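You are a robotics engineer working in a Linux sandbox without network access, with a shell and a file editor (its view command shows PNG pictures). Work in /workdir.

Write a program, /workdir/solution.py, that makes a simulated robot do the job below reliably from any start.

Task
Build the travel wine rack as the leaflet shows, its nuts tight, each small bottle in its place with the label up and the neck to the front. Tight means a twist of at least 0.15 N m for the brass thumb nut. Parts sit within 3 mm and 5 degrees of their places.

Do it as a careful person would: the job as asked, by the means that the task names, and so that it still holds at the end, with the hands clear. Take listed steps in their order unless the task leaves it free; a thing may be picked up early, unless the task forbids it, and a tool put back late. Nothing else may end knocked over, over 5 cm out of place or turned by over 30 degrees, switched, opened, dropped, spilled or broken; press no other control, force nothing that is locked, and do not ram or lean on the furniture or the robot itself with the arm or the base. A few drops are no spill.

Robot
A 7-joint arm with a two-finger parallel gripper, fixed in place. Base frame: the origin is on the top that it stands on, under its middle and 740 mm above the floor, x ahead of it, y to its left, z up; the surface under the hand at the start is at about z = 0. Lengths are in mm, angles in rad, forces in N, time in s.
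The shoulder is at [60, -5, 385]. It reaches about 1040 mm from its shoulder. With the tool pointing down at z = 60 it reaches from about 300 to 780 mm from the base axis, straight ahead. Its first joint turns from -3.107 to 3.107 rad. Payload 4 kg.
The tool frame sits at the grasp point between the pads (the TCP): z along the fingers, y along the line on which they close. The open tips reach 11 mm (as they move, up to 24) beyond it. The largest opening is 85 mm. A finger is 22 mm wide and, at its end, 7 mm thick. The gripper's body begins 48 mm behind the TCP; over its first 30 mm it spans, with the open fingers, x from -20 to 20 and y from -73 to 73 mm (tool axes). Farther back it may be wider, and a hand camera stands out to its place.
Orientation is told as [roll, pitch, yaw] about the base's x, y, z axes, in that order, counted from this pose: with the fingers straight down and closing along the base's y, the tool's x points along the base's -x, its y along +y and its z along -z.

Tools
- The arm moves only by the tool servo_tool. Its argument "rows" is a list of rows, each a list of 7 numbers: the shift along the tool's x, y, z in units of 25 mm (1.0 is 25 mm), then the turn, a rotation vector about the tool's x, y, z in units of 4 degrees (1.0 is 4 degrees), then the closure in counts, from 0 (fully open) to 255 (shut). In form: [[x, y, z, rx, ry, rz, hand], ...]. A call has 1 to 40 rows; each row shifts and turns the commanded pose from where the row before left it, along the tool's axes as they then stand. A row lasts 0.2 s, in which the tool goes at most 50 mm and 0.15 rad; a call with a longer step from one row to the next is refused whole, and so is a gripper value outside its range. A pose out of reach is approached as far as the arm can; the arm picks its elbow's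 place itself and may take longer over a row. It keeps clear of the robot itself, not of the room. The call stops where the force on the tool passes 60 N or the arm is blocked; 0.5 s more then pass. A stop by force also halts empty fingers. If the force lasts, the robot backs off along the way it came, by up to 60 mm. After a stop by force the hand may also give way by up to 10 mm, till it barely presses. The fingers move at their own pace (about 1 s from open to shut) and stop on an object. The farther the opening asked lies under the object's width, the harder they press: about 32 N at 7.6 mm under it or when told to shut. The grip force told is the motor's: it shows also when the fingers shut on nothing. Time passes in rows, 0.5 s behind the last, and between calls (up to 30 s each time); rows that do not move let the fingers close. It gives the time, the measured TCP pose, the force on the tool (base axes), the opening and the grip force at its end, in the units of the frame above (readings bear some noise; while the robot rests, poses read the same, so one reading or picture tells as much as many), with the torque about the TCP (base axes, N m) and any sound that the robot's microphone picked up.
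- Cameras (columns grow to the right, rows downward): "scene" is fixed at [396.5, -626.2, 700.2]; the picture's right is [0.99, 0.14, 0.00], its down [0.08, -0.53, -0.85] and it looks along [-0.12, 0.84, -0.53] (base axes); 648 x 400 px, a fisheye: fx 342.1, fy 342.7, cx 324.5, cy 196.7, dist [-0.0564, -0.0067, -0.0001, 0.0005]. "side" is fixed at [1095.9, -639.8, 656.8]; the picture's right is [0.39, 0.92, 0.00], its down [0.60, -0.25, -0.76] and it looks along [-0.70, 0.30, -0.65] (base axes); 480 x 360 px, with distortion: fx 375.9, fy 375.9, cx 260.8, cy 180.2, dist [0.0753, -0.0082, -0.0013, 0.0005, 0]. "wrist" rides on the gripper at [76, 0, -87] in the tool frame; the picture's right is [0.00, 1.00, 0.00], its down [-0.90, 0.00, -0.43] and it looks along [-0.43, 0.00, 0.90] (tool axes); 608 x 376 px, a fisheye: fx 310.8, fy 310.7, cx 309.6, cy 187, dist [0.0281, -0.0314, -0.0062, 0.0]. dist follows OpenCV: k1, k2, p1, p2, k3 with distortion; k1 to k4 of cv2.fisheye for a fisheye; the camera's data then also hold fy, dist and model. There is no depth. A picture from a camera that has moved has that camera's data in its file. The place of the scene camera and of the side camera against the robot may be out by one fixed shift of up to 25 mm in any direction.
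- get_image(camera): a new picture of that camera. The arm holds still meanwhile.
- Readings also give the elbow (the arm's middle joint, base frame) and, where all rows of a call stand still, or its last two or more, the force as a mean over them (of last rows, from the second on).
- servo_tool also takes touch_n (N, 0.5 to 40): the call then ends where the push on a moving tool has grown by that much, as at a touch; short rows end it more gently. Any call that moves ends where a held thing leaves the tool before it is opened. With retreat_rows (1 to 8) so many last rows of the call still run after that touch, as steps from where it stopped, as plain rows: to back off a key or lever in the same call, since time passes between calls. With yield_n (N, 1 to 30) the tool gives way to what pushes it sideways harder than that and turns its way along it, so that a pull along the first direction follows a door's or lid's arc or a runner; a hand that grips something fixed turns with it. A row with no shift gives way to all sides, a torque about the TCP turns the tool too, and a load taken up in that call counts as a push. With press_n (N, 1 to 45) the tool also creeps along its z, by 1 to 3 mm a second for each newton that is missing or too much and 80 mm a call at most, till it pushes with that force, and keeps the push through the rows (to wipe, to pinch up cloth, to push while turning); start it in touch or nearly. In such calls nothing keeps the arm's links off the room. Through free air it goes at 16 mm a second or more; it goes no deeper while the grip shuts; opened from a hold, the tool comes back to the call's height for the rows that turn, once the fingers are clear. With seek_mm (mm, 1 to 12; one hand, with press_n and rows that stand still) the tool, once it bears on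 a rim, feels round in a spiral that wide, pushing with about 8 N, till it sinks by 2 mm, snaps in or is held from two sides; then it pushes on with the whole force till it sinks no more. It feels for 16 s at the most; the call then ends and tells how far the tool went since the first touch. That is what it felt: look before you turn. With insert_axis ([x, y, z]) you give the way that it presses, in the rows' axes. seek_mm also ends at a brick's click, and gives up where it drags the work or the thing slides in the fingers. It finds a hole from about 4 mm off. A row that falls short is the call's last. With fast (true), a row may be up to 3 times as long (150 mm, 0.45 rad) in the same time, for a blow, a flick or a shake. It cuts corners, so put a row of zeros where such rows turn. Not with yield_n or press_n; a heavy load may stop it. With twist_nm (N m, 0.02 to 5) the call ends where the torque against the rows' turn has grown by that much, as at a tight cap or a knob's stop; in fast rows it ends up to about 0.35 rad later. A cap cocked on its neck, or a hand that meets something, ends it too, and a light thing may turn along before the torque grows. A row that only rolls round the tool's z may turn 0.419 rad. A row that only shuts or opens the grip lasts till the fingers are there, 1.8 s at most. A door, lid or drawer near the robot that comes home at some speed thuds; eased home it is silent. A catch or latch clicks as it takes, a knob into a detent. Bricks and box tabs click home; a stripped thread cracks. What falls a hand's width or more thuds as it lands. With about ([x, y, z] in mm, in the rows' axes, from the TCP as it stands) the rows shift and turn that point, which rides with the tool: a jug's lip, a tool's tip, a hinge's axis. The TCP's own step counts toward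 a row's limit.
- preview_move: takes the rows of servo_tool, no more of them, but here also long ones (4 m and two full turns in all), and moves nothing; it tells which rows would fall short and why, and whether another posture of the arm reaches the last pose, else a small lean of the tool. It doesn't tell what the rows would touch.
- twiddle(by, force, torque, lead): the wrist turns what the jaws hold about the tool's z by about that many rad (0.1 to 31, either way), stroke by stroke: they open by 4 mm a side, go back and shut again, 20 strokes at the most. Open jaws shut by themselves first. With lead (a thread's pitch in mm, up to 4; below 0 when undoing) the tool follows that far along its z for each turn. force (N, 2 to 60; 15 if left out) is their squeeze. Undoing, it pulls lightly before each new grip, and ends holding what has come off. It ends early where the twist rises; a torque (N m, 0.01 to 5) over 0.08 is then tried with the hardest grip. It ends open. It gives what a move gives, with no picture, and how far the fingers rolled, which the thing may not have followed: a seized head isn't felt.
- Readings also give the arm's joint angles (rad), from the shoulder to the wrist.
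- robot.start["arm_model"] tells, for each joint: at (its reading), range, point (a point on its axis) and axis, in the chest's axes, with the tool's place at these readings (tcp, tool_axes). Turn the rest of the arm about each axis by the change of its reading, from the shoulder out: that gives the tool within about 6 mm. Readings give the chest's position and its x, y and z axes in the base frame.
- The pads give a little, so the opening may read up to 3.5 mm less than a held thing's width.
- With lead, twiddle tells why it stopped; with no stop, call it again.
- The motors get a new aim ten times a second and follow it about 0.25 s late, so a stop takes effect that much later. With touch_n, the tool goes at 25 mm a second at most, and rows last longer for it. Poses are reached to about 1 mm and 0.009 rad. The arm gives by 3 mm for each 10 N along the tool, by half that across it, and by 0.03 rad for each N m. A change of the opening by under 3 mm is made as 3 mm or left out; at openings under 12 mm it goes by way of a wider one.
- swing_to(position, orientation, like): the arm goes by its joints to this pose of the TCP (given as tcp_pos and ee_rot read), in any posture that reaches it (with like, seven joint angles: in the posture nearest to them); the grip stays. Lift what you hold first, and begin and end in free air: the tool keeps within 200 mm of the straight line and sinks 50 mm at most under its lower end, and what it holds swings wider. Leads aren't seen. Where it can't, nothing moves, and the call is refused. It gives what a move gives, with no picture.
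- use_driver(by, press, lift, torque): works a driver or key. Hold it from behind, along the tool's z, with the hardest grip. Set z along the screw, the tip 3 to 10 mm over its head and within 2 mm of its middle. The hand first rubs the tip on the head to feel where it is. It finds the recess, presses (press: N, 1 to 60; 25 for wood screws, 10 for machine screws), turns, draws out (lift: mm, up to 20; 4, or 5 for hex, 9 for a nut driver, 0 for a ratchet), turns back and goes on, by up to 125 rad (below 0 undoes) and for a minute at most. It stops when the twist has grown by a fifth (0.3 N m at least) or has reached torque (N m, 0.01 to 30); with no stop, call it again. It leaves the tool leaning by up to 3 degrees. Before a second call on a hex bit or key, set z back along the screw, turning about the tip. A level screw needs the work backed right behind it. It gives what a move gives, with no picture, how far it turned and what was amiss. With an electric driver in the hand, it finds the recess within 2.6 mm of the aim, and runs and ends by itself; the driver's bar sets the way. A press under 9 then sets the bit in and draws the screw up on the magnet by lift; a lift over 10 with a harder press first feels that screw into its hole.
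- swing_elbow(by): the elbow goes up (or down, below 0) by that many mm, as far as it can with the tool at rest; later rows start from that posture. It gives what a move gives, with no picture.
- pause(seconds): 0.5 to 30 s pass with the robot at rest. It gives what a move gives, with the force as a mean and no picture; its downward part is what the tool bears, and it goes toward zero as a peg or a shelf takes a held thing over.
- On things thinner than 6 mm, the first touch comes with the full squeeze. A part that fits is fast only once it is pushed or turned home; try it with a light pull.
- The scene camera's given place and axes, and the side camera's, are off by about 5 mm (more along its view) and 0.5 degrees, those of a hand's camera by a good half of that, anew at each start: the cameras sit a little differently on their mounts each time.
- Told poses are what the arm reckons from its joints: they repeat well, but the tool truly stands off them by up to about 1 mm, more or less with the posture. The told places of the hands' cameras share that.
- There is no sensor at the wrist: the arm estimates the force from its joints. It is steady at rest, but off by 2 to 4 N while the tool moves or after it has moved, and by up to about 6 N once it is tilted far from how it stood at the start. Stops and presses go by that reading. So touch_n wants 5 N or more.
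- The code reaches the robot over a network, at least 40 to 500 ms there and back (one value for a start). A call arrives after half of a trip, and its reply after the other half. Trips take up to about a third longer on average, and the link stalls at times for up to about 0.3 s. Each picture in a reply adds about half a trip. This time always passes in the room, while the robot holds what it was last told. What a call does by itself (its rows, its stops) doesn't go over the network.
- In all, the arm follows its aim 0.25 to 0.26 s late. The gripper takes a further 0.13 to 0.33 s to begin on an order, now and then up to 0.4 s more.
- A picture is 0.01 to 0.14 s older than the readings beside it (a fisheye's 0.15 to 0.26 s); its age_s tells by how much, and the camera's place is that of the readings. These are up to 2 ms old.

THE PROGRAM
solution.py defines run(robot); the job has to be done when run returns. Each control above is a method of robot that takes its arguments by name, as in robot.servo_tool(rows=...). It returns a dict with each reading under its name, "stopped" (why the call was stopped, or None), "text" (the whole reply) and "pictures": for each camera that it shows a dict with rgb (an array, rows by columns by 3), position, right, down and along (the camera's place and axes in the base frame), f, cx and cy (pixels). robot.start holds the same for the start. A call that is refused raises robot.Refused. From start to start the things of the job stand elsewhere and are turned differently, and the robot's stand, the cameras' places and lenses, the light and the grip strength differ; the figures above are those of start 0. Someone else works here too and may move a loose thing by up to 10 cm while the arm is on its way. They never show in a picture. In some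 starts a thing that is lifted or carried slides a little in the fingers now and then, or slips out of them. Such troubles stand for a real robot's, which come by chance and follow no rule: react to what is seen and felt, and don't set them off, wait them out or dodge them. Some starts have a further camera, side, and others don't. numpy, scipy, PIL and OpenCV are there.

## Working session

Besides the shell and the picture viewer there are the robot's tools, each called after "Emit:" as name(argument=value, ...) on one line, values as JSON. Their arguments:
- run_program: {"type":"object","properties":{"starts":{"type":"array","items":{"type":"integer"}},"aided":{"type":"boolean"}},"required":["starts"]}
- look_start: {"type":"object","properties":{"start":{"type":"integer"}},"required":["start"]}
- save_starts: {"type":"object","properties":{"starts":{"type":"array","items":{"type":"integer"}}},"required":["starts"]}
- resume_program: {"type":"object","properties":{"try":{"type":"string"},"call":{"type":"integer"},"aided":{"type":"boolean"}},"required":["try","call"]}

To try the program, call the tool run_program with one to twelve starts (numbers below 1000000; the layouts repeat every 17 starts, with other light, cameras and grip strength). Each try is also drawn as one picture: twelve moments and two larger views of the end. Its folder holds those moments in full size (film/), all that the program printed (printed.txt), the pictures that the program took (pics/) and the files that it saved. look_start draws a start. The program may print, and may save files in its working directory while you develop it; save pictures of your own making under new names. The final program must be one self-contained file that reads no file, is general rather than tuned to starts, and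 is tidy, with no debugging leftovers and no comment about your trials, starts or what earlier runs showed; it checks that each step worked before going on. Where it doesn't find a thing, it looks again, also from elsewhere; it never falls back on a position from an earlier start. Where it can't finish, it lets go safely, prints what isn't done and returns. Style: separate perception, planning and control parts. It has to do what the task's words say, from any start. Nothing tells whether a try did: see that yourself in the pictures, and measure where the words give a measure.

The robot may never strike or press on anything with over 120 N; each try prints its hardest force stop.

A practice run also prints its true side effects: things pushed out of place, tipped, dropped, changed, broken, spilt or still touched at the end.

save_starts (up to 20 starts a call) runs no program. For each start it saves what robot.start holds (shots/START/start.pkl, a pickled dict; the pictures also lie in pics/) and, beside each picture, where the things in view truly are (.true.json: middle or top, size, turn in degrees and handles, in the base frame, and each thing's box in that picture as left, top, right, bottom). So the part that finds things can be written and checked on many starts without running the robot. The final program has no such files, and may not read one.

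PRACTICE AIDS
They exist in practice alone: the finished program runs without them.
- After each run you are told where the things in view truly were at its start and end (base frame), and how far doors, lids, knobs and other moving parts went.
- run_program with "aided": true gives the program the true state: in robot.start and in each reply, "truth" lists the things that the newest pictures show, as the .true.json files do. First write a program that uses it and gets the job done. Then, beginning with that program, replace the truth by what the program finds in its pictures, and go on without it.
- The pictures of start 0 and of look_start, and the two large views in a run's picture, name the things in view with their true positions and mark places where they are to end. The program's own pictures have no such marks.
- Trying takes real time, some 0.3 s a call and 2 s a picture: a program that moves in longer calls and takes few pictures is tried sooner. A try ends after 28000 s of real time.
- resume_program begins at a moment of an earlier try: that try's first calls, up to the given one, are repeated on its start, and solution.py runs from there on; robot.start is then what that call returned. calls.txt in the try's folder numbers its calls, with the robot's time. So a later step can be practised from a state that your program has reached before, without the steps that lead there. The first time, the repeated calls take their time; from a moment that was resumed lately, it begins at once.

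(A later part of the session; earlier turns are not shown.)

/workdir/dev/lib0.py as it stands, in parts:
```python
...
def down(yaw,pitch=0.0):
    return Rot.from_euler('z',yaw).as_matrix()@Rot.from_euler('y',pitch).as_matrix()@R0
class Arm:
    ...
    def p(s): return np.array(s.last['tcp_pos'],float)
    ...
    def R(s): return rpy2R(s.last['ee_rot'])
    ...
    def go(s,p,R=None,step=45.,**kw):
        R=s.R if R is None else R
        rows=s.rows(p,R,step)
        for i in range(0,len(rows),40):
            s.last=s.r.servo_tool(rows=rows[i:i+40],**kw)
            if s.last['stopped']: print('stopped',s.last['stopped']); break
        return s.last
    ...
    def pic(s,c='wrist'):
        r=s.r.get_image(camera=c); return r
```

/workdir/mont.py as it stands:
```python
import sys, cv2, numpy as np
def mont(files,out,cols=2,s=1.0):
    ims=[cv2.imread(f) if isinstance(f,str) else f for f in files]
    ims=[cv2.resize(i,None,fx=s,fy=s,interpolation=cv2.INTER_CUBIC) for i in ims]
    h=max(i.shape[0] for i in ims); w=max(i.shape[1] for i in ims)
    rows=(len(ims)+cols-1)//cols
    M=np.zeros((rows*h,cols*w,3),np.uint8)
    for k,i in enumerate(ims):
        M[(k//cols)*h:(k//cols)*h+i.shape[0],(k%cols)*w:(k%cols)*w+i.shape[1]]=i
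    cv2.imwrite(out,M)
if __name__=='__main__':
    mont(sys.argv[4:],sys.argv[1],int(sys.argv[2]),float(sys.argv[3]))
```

View /workdir/v/a.png

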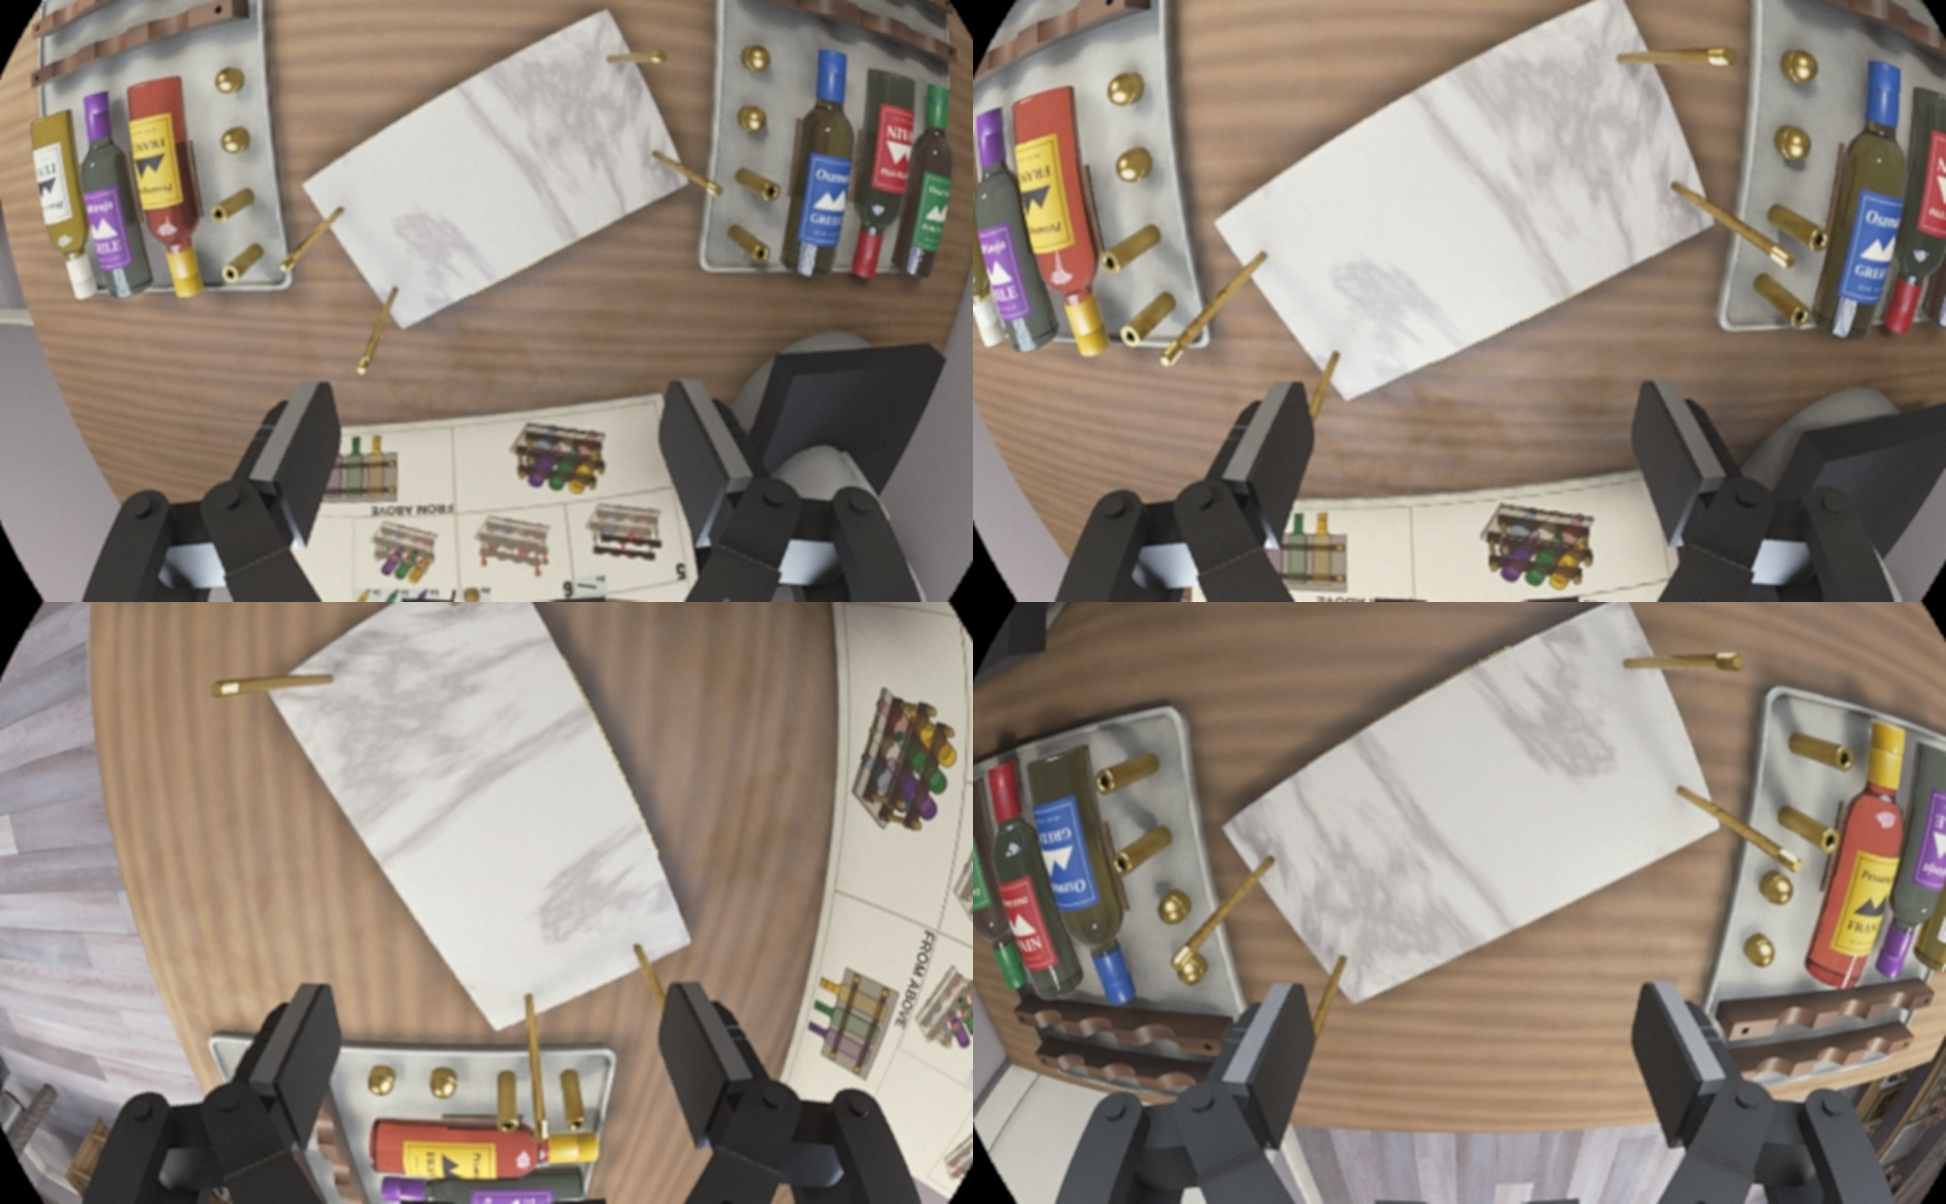

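View /workdir/v/b.png

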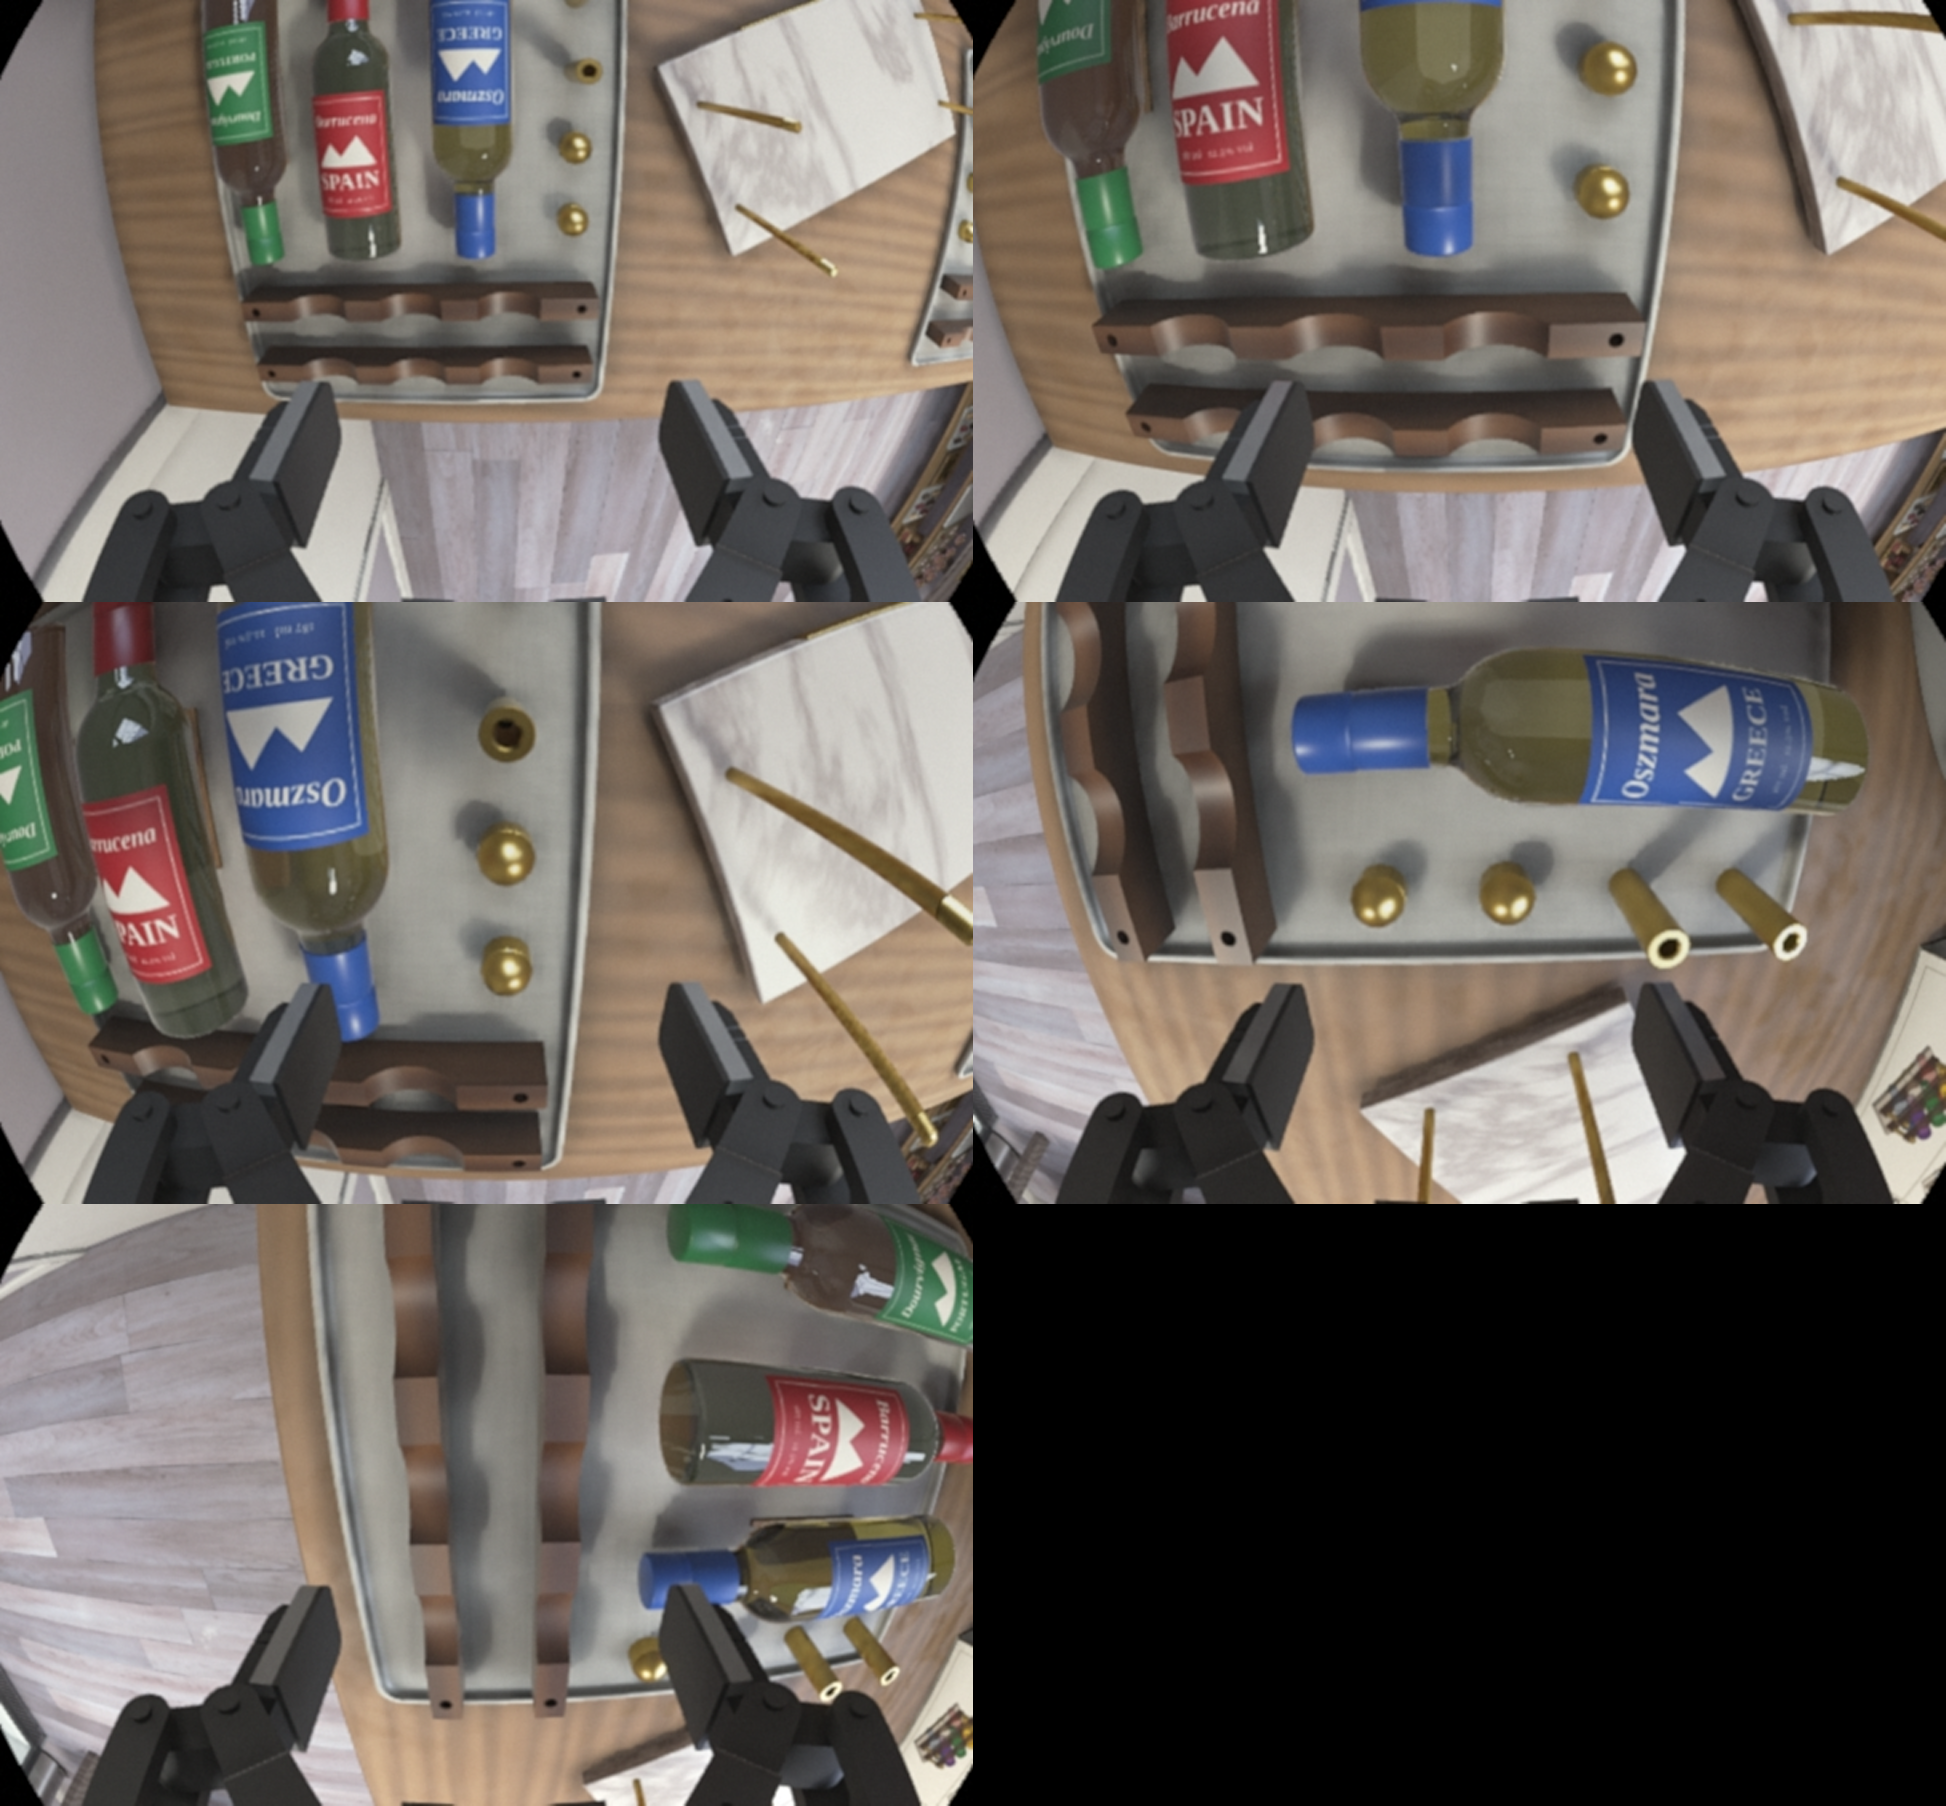

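```bash
cd /workdir; cat > dev/camt.py <<'E'
import numpy as np, cv2, json
class Cam:
    def __init__(s,d,img=None):
        s.d=d; s.p=np.array(d['position'],float)
        M=np.array([d['right'],d['down'],d['along']],float).T
        u,_,vt=np.linalg.svd(M); s.R=u@vt
        s.f=d['f']; s.fy=d.get('fy',s.f); s.cx=d['cx']; s.cy=d['cy']; s.k=np.array(d.get('dist',[0,0,0,0]),float); s.model=d.get('model'); s.img=img
    def proj(s,P):
        Q=(np.asarray(P,float)-s.p)@s.R
        if s.model=='fisheye':
            r=np.hypot(Q[...,0],Q[...,1]); th=np.arctan2(r,Q[...,2]); t2=th*th
            d=th*(1+t2*(s.k[0]+t2*(s.k[1]+t2*(s.k[2]+t2*s.k[3]))))/np.maximum(r,1e-9)
            return np.stack([s.cx+s.f*d*Q[...,0],s.cy+s.fy*d*Q[...,1]],-1)
        x=Q[...,0]/Q[...,2]; y=Q[...,1]/Q[...,2]; r2=x*x+y*y; k=s.k
        g=1+k[0]*r2+k[1]*r2*r2+k[4]*r2**3
        return np.stack([s.cx+s.f*(x*g+2*k[2]*x*y+k[3]*(r2+2*x*x)),s.cy+s.fy*(y*g+k[2]*(r2+2*y*y)+2*k[3]*x*y)],-1)
    def ray(s,uv):
        uv=np.asarray(uv,float); x=(uv[...,0]-s.cx)/s.f; y=(uv[...,1]-s.cy)/s.fy
        rd=np.maximum(np.hypot(x,y),1e-9); th=rd.copy()
        for _ in range(12):
            t2=th*th; th=rd/(1+t2*(s.k[0]+t2*(s.k[1]+t2*(s.k[2]+t2*s.k[3]))))
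        return np.stack([np.sin(th)*x/rd,np.sin(th)*y/rd,np.cos(th)],-1)@s.R.T
    def onz(s,uv,z):
        r=s.ray(uv); return s.p+r*((z-s.p[2])/r[...,2])[...,None]
def load(f):
    f=f.replace('.png','').replace('.json','')
    return Cam(json.load(open(f+'.json')),cv2.imread(f+'.png'))
def tri(cams,uvs):
    A=np.zeros((3,3));b=np.zeros(3)
    for c,u in zip(cams,uvs):
        r=c.ray(u); M=np.eye(3)-np.outer(r,r); A+=M;b+=M@c.p
    P=np.linalg.solve(A,b)
    return P,[np.round(c.proj(P)-u,1) for c,u in zip(cams,uvs)]
def plane(c,o,ex,ey,w,h,res):
    xs=(np.arange(int(w/res))+.5)*res-w/2; ys=(np.arange(int(h/res))+.5)*res-h/2
    P=np.array(o,float)+xs[None,:,None]*np.array(ex,float)+ys[:,None,None]*np.array(ey,float)
    uv=c.proj(P).astype(np.float32)
    return cv2.remap(c.img,uv[...,0],uv[...,1],cv2.INTER_CUBIC)
E
python3 - <<'E'
import sys; sys.path.insert(0,'dev')
from camt import *
P='runs/003_start0/pics/'
a,b,c=load(P+'004_wrist'),load(P+'007_wrist'),load(P+'009_wrist')
s=1.6
print(tri([a,b,c],[np.array([1214-973,131])/s,np.array([136,748-602])/s,np.array([1253-973,725-602])/s]))
print(tri([a,b,c],[np.array([1686-973,80])/s,np.array([657,658-602])/s,np.array([1807-973,690-602])/s]))
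print(tri([a,b,c],[np.array([1441-973,205])/s,np.array([358,826-602])/s,np.array([1545-973,822-602])/s]))
print(tri([a,b],[np.array([1379-973,437])/s,np.array([274,1092-602])/s]))
E
```

```text
(array([619.93899948,  21.27810296,  -5.95439068]), [array([ 0.3, -0.3]), array([-0.1,  0. ]), array([-0.2,  0.4])])
(array([189.93817161, -41.17123024,  -2.70937915]), [array([ 1.2, -1.2]), array([-1.2,  0.5]), array([-0.3,  0.8])])
(array([395.77921894,  45.90767757,  75.24697552]), [array([0.4, 0.1]), array([-0.3, -1.1]), array([-0.3,  1. ])])
(array([437.47270821,  59.46676941, 262.70637629]), [array([-0.7, -1.5]), array([0.7, 1.7])])
```

```bash
cd /workdir; cat > dev/e2.py <<'E'
def camgo(a,cp,R):
    a.go(np.array(cp,float)-R@np.array([76,0,-87.]),R)
def run(robot):
    a=Arm(robot)
    a.go([370,-280,380],down(np.pi/2))
    o=np.array([405,-10,0.]); ex=np.array([.99,.144,0]); b=np.array([-.144,.99,0]); t=np.radians(35)
    up=b*np.sin(t)+np.array([0,0,np.cos(t)]); n=-b*np.cos(t)+np.array([0,0,np.sin(t)])
    R=down(np.pi/2+.144,-0.52)
    for u,v in ((-140,250),(-40,250),(50,250),(150,250),(150,160),(50,160),(-50,160),(-140,160),(-100,110),(100,110)):
        camgo(a,o+ex*u+up*v+n*(165 if v>120 else 180),R); a.pic()
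    a.go([400,-200,300],down(np.pi/2))
    # front strip of the base
    y=np.radians(-61)
    camgo(a,[358-0.485*190,-259+.875*190,260],down(y,-0.1)); a.pic()
    a.go([358,-259,300],down(0))
    a.go([100,-400,200],down(-np.pi/2))
    camgo(a,[41,-270,170],down(-np.pi/2,-0.4)); a.pic()
    a.go([100,-400,200],down(0))
    a.go([200,-400,200],down(np.pi/2))
    camgo(a,[41,-630,110],down(np.pi/2,-0.8)); a.pic()
    camgo(a,[150,-560,130],down(np.pi/2,-0.6)); a.pic()
    camgo(a,[150,-500,150],down(np.pi/2,-0.3)); a.pic()
    a.go([200,-400,200],down(np.pi/2))
E
cat dev/lib0.py dev/e2.py > solution.py
```

```text
(no output)
```

Emit:
run_program(starts=[0], aided=true)

```text
start 0: the program ran to its end; ended at 48 s after 37 calls; force stops 0; side effects: none; picture: runs/004_start0/film.png
truly, at the start (base frame, mm): marble rack base middle [358.0, -259.0, 68.0], turned -151.0 degrees; small green-labelled bottle middle [-63.0, -290.0, 30.0], turned -179.0 degrees; small red-labelled bottle middle [11.0, -285.0, 30.0], turned 1.0 degrees; small blue-labelled bottle middle [85.0, -288.0, 30.0], turned -179.0 degrees; walnut rail middle [41.0, -424.0, 20.0], turned 1.0 degrees; brass spacer middle [151.0, -216.0, 31.0], turned 1.0 degrees; walnut rail middle [41.0, -478.0, 20.0], turned 1.0 degrees; brass spacer middle [151.0, -266.0, 31.0], turned 1.0 degrees; small white-labelled bottle middle [783.0, -270.0, 30.0], turned 0.0 degrees; small purple-labelled bottle middle [709.0, -274.0, 30.0], turned 180.0 degrees; small yellow-labelled bottle middle [635.0, -270.0, 30.0], turned 0.0 degrees; walnut rail middle [681.0, -409.0, 20.0], turned 0.0 degrees; brass spacer middle [569.0, -202.0, 31.0], turned 0.0 degrees; walnut rail middle [681.0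, -463.0, 20.0], turned 0.0 degrees; brass spacer middle [569.0, -252.0, 31.0], turned 0.0 degrees; brass thumb nut middle [152.0, -316.0, 16.0], turned 1.0 degrees
truly, at the end (base frame, mm): marble rack base middle [358.0, -259.0, 68.0], turned -151.0 degrees; small green-labelled bottle middle [-63.0, -290.0, 30.0], turned -179.0 degrees; small red-labelled bottle middle [11.0, -285.0, 30.0], turned 1.0 degrees; small blue-labelled bottle middle [85.0, -288.0, 30.0], turned -179.0 degrees; walnut rail middle [41.0, -424.0, 20.0], turned 1.0 degrees; brass spacer middle [151.0, -216.0, 31.0], turned 1.0 degrees; walnut rail middle [41.0, -478.0, 20.0], turned 1.0 degrees; brass spacer middle [151.0, -266.0, 31.0], turned 1.0 degrees; small white-labelled bottle middle [783.0, -270.0, 30.0], turned 0.0 degrees; small purple-labelled bottle middle [709.0, -274.0, 30.0], turned 180.0 degrees; small yellow-labelled bottle middle [635.0, -270.0, 30.0], turned 0.0 degrees; walnut rail middle [681.0, -409.0, 20.0], turned 0.0 degrees; brass spacer middle [569.0, -202.0, 31.0], turned 0.0 degrees; walnut rail middle [681.0, -463.0, 20.0], turned 0.0 degrees; brass spacer middle [569.0, -252.0, 31.0], turned 0.0 degrees; brass thumb nut middle [152.0, -316.0, 16.0], turned 1.0 degrees
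```

```bash
cd /workdir; python3 - <<'E'
import glob,cv2
from mont import mont
fs=sorted(glob.glob('runs/004_start0/pics/*wrist.png'))[1:]
print(fs)
mont([cv2.rotate(cv2.imread(f),cv2.ROTATE_180)[60:,80:530] for f in fs[:10]],'v/a.png',3,1.45)
mont(fs[10:],'v/b.png',2,1.6)
E
```

```text
['runs/004_start0/pics/004_wrist.png', 'runs/004_start0/pics/006_wrist.png', 'runs/004_start0/pics/008_wrist.png', 'runs/004_start0/pics/010_wrist.png', 'runs/004_start0/pics/013_wrist.png', 'runs/004_start0/pics/015_wrist.png', 'runs/004_start0/pics/017_wrist.png', 'runs/004_start0/pics/019_wrist.png', 'runs/004_start0/pics/022_wrist.png', 'runs/004_start0/pics/024_wrist.png', 'runs/004_start0/pics/028_wrist.png', 'runs/004_start0/pics/034_wrist.png', 'runs/004_start0/pics/039_wrist.png', 'runs/004_start0/pics/041_wrist.png', 'runs/004_start0/pics/044_wrist.png']
```

View /workdir/v/a.png

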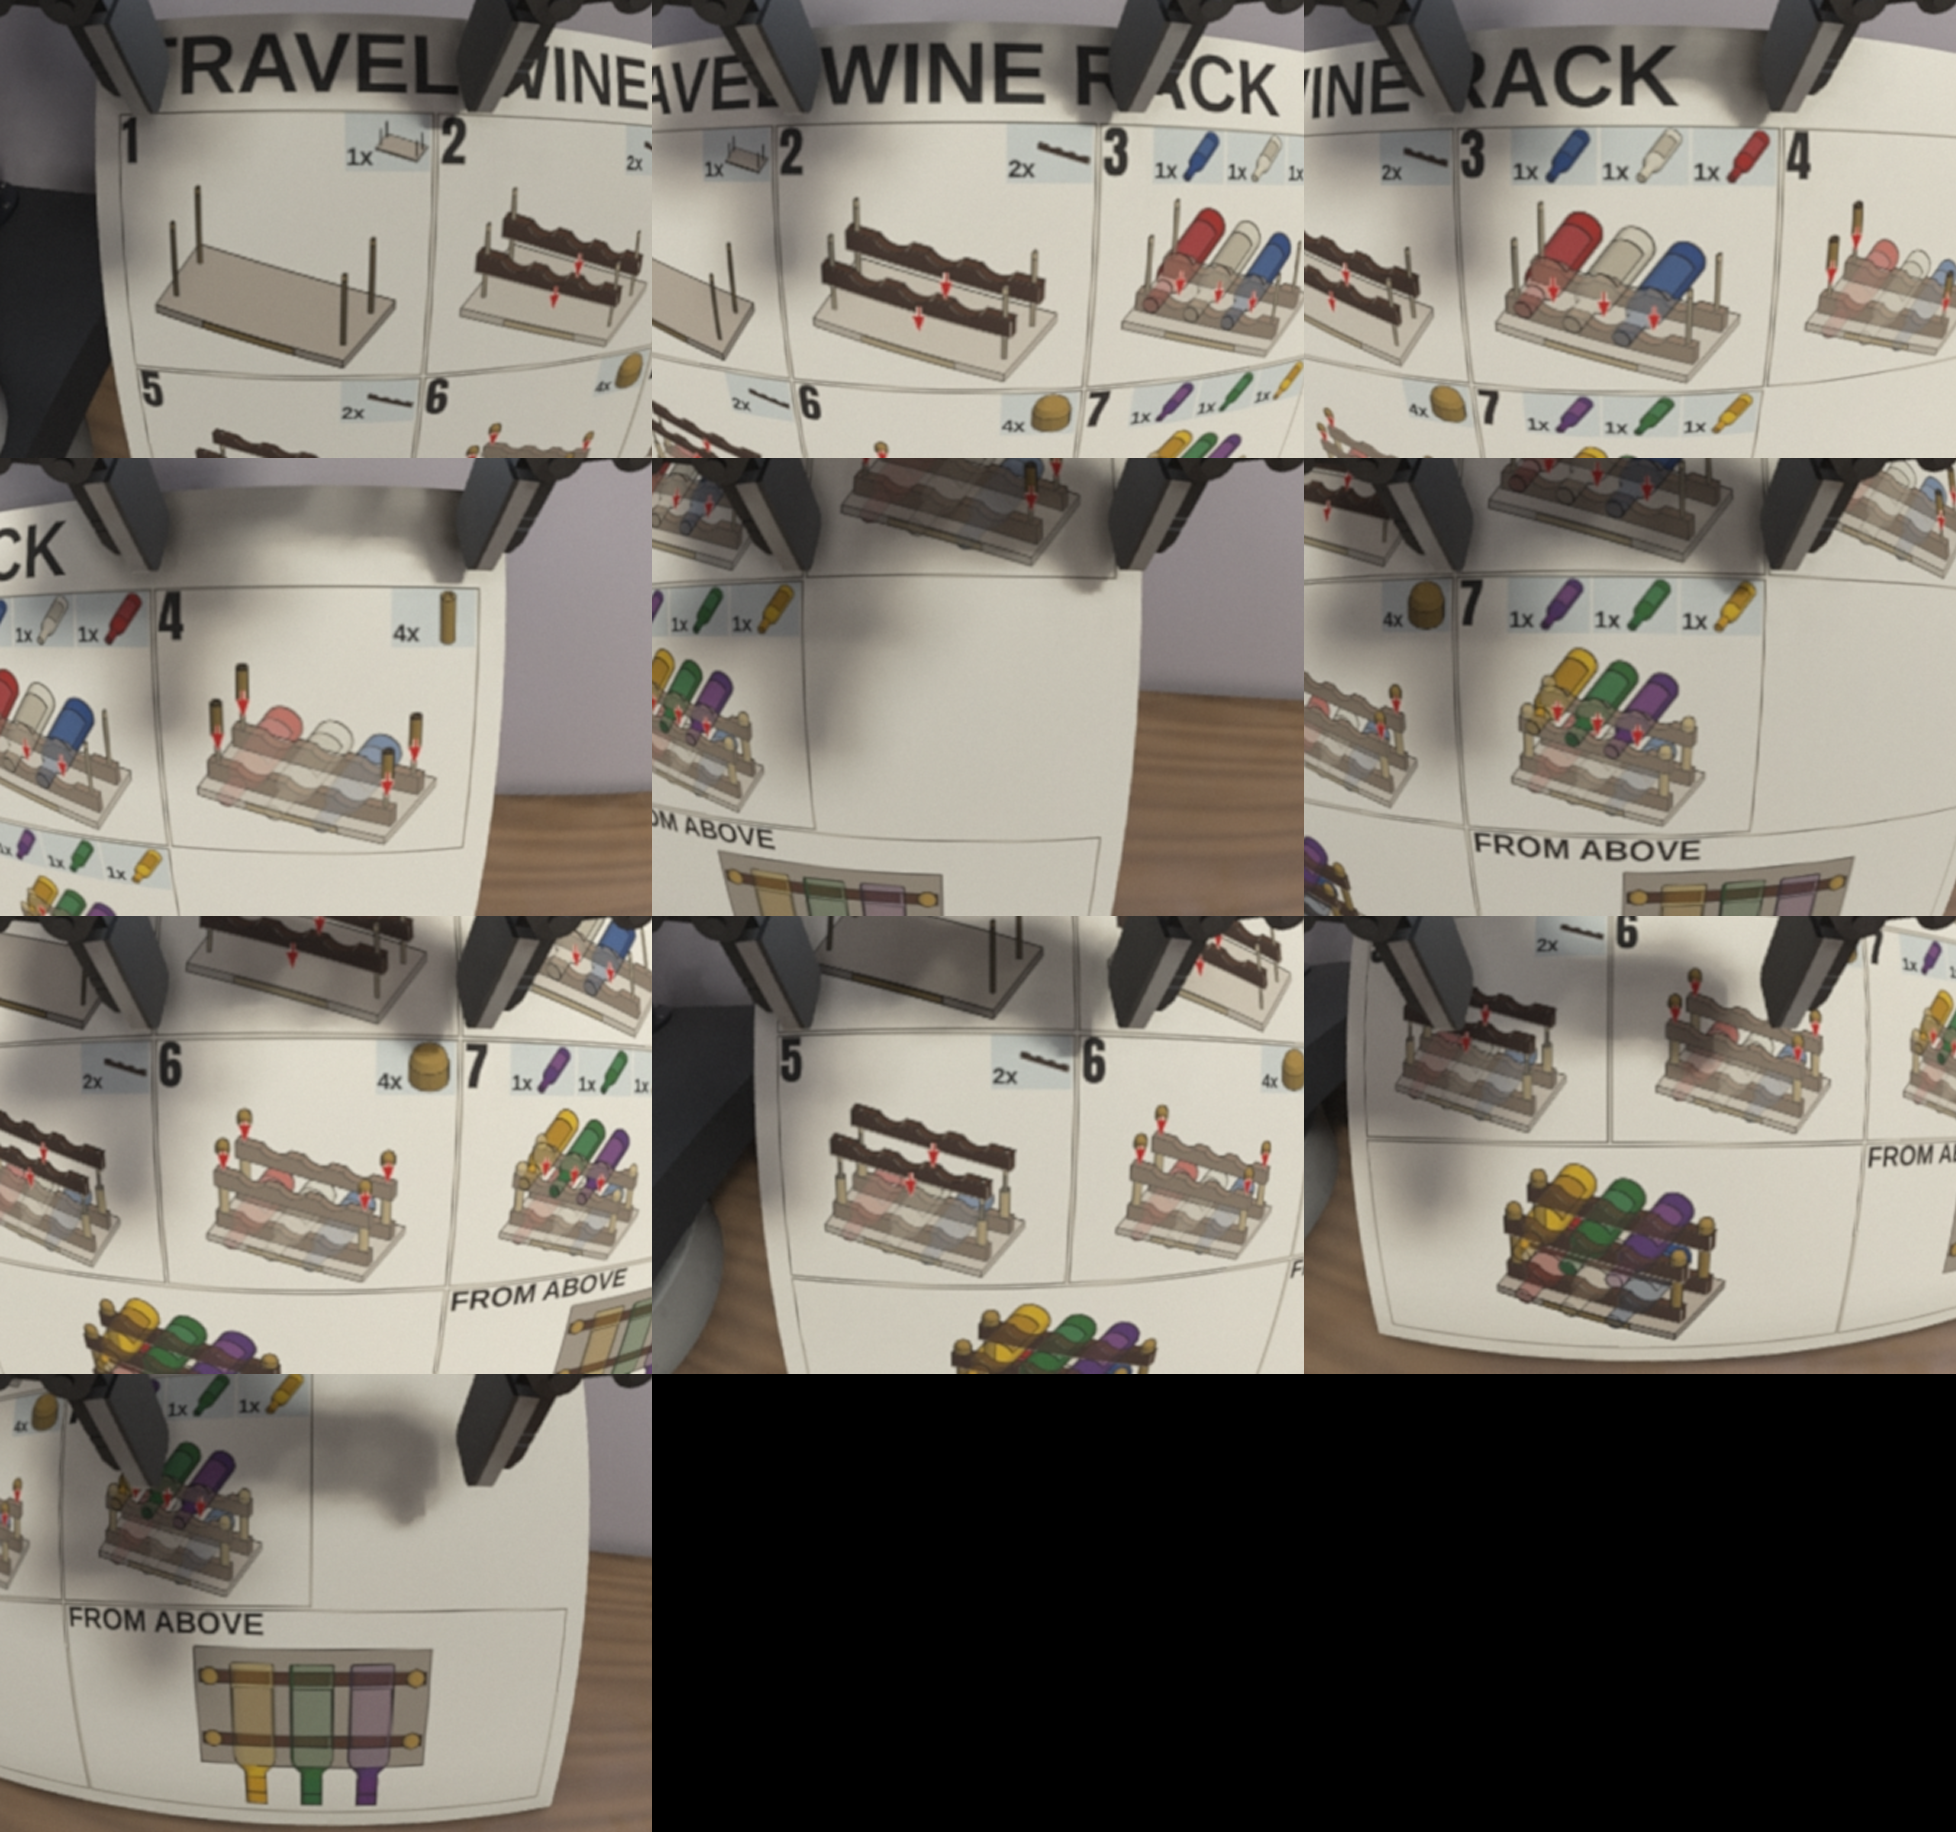

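View /workdir/v/b.png

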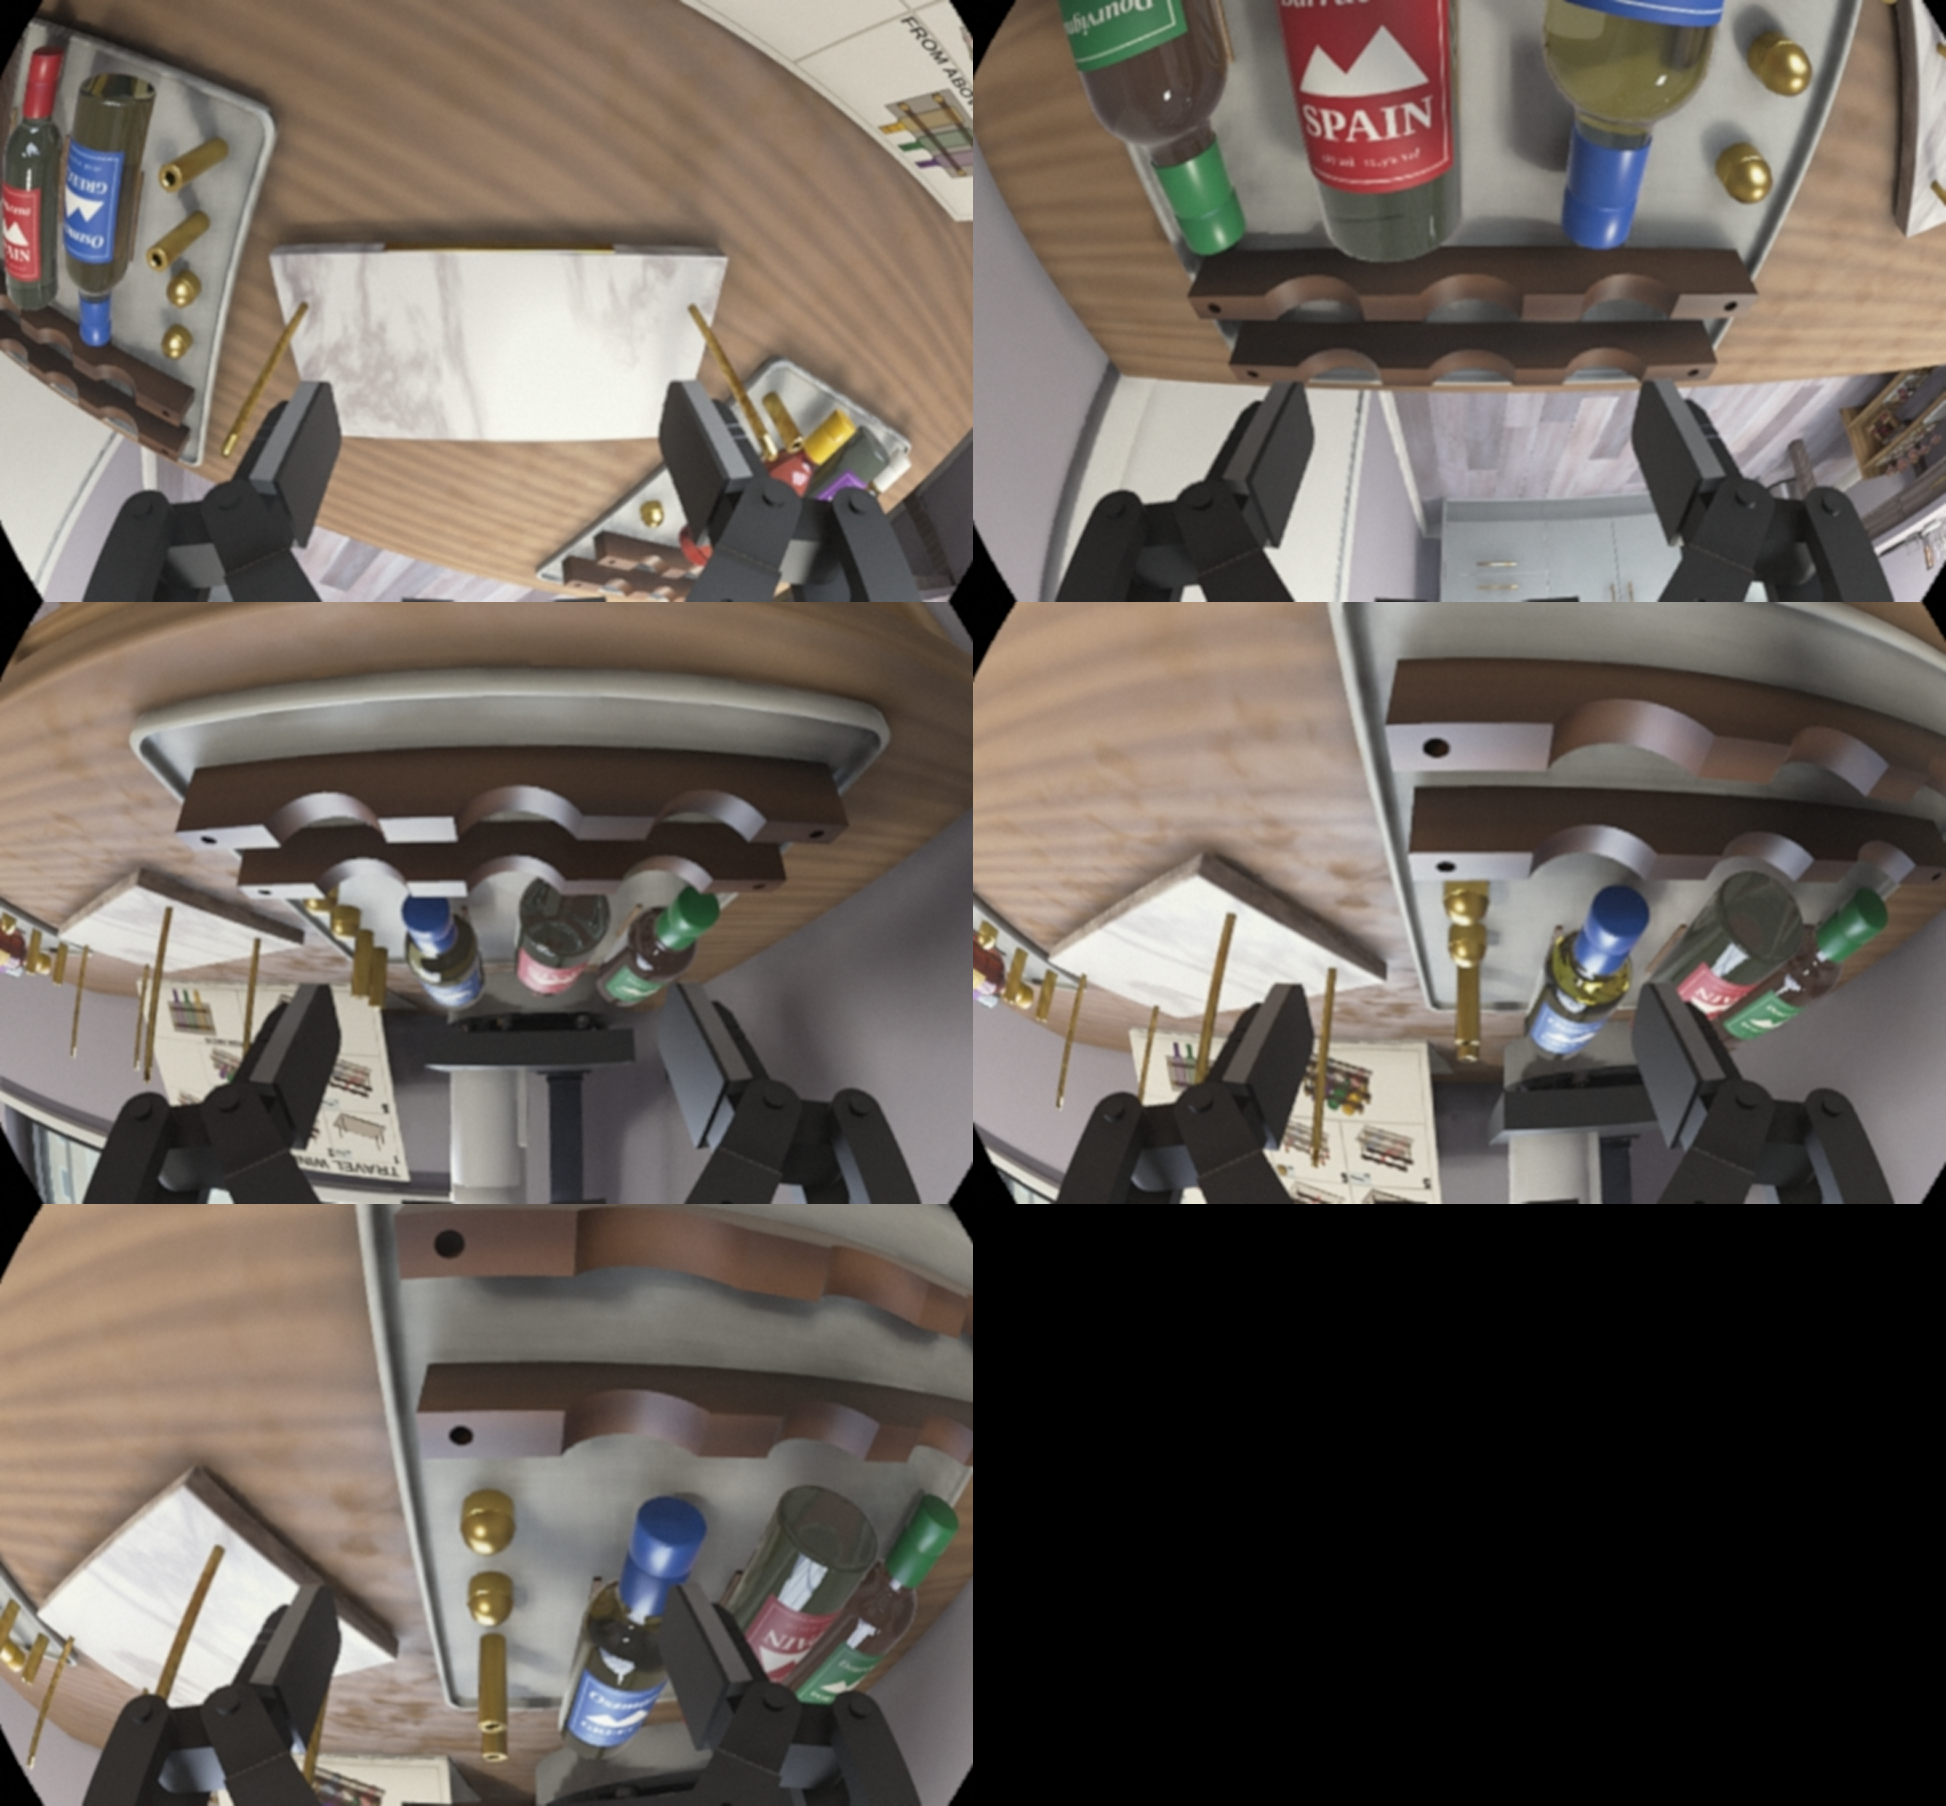

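View /workdir/runs/004_start0/film.png

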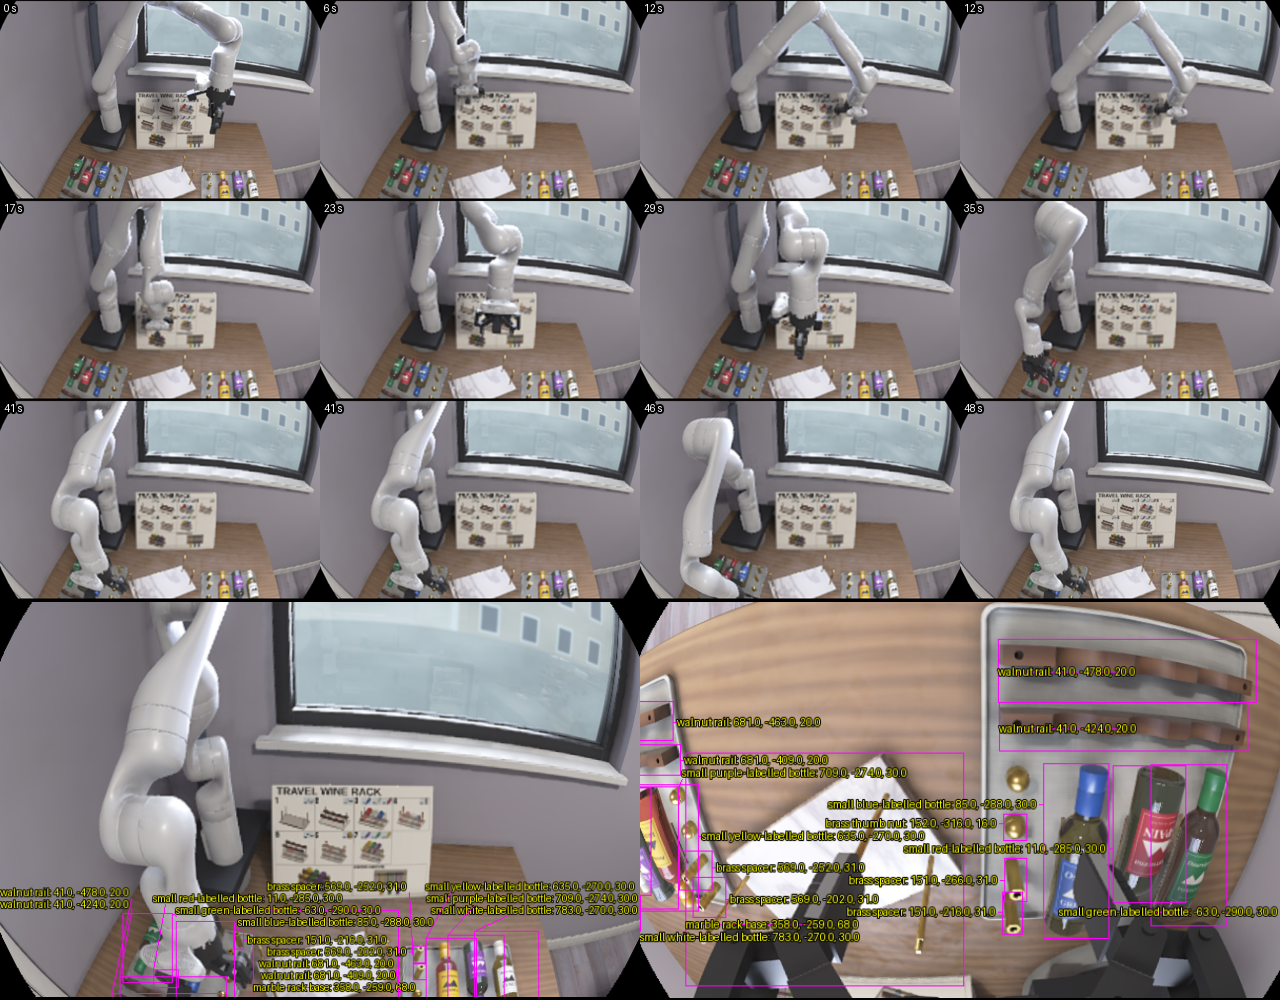

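```bash
cd /workdir; python3 - <<'E'
import sys; sys.path.insert(0,'dev')
from camt import *
from scipy.optimize import minimize
P='runs/004_start0/pics/'
cs=[load(P+f'{n:03d}_wrist') for n in (4,6,8,10,13,15,17,19,22,24)]
# fit plane by feature triangulation
sift=cv2.SIFT_create()
K=[sift.detectAndCompute(cv2.resize(c.img,None,fx=2,fy=2,interpolation=cv2.INTER_CUBIC),None) for c in cs]
pts=[]
for i in range(10):
  for j in range(i+1,10):
    for m,n in cv2.BFMatcher().knnMatch(K[i][1],K[j][1],k=2):
        if m.distance<.7*n.distance:
            u=np.array(K[i][0][m.queryIdx].pt)/2-.25; v=np.array(K[j][0][m.trainIdx].pt)/2-.25
            if np.linalg.norm(u-v)<5: continue
            p,e=tri([cs[i],cs[j]],[u,v])
            if np.abs(e).max()<1.5: pts.append(p)
pts=np.array(pts); print(len(pts))
sel=np.ones(len(pts),bool)
n=np.array([.144*.82,-.99*.82,.57]); d=(pts-[405,-10,0])@n; sel=np.abs(d)<20
for it in range(8):
    c=pts[sel].mean(0); n=np.linalg.svd(pts[sel]-c)[2][2]; d=(pts-c)@n; sel=np.abs(d)<max(2,2*d[sel].std())
if n[2]<0:n=-n
print(c,n,sel.sum(),d[sel].std())
ex=np.cross([0,0,1],n); ex/=np.linalg.norm(ex); up=np.cross(n,ex); print(ex,up)
cam=cs[9]; r=cam.ray(np.array([608-(313/1.45+80),376-((1725-1374)/1.45+60)])); o=cam.p+r*((c-cam.p)@n)/(r@n); print(o)
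im=plane(cam,o,ex,-up,130,100,0.08)
cv2.imwrite('v/c.png',im)
E
```

```text
1815
[392.1564087   64.89897591 149.54412612] [ 0.11193444 -0.85774529  0.50174068] 1347 0.9239847479495056
[ 0.99159231  0.12940127 -0.        ] [-0.06492588  0.4975222   0.86501809]
[500.00521288  19.42866887  47.75063082]
```

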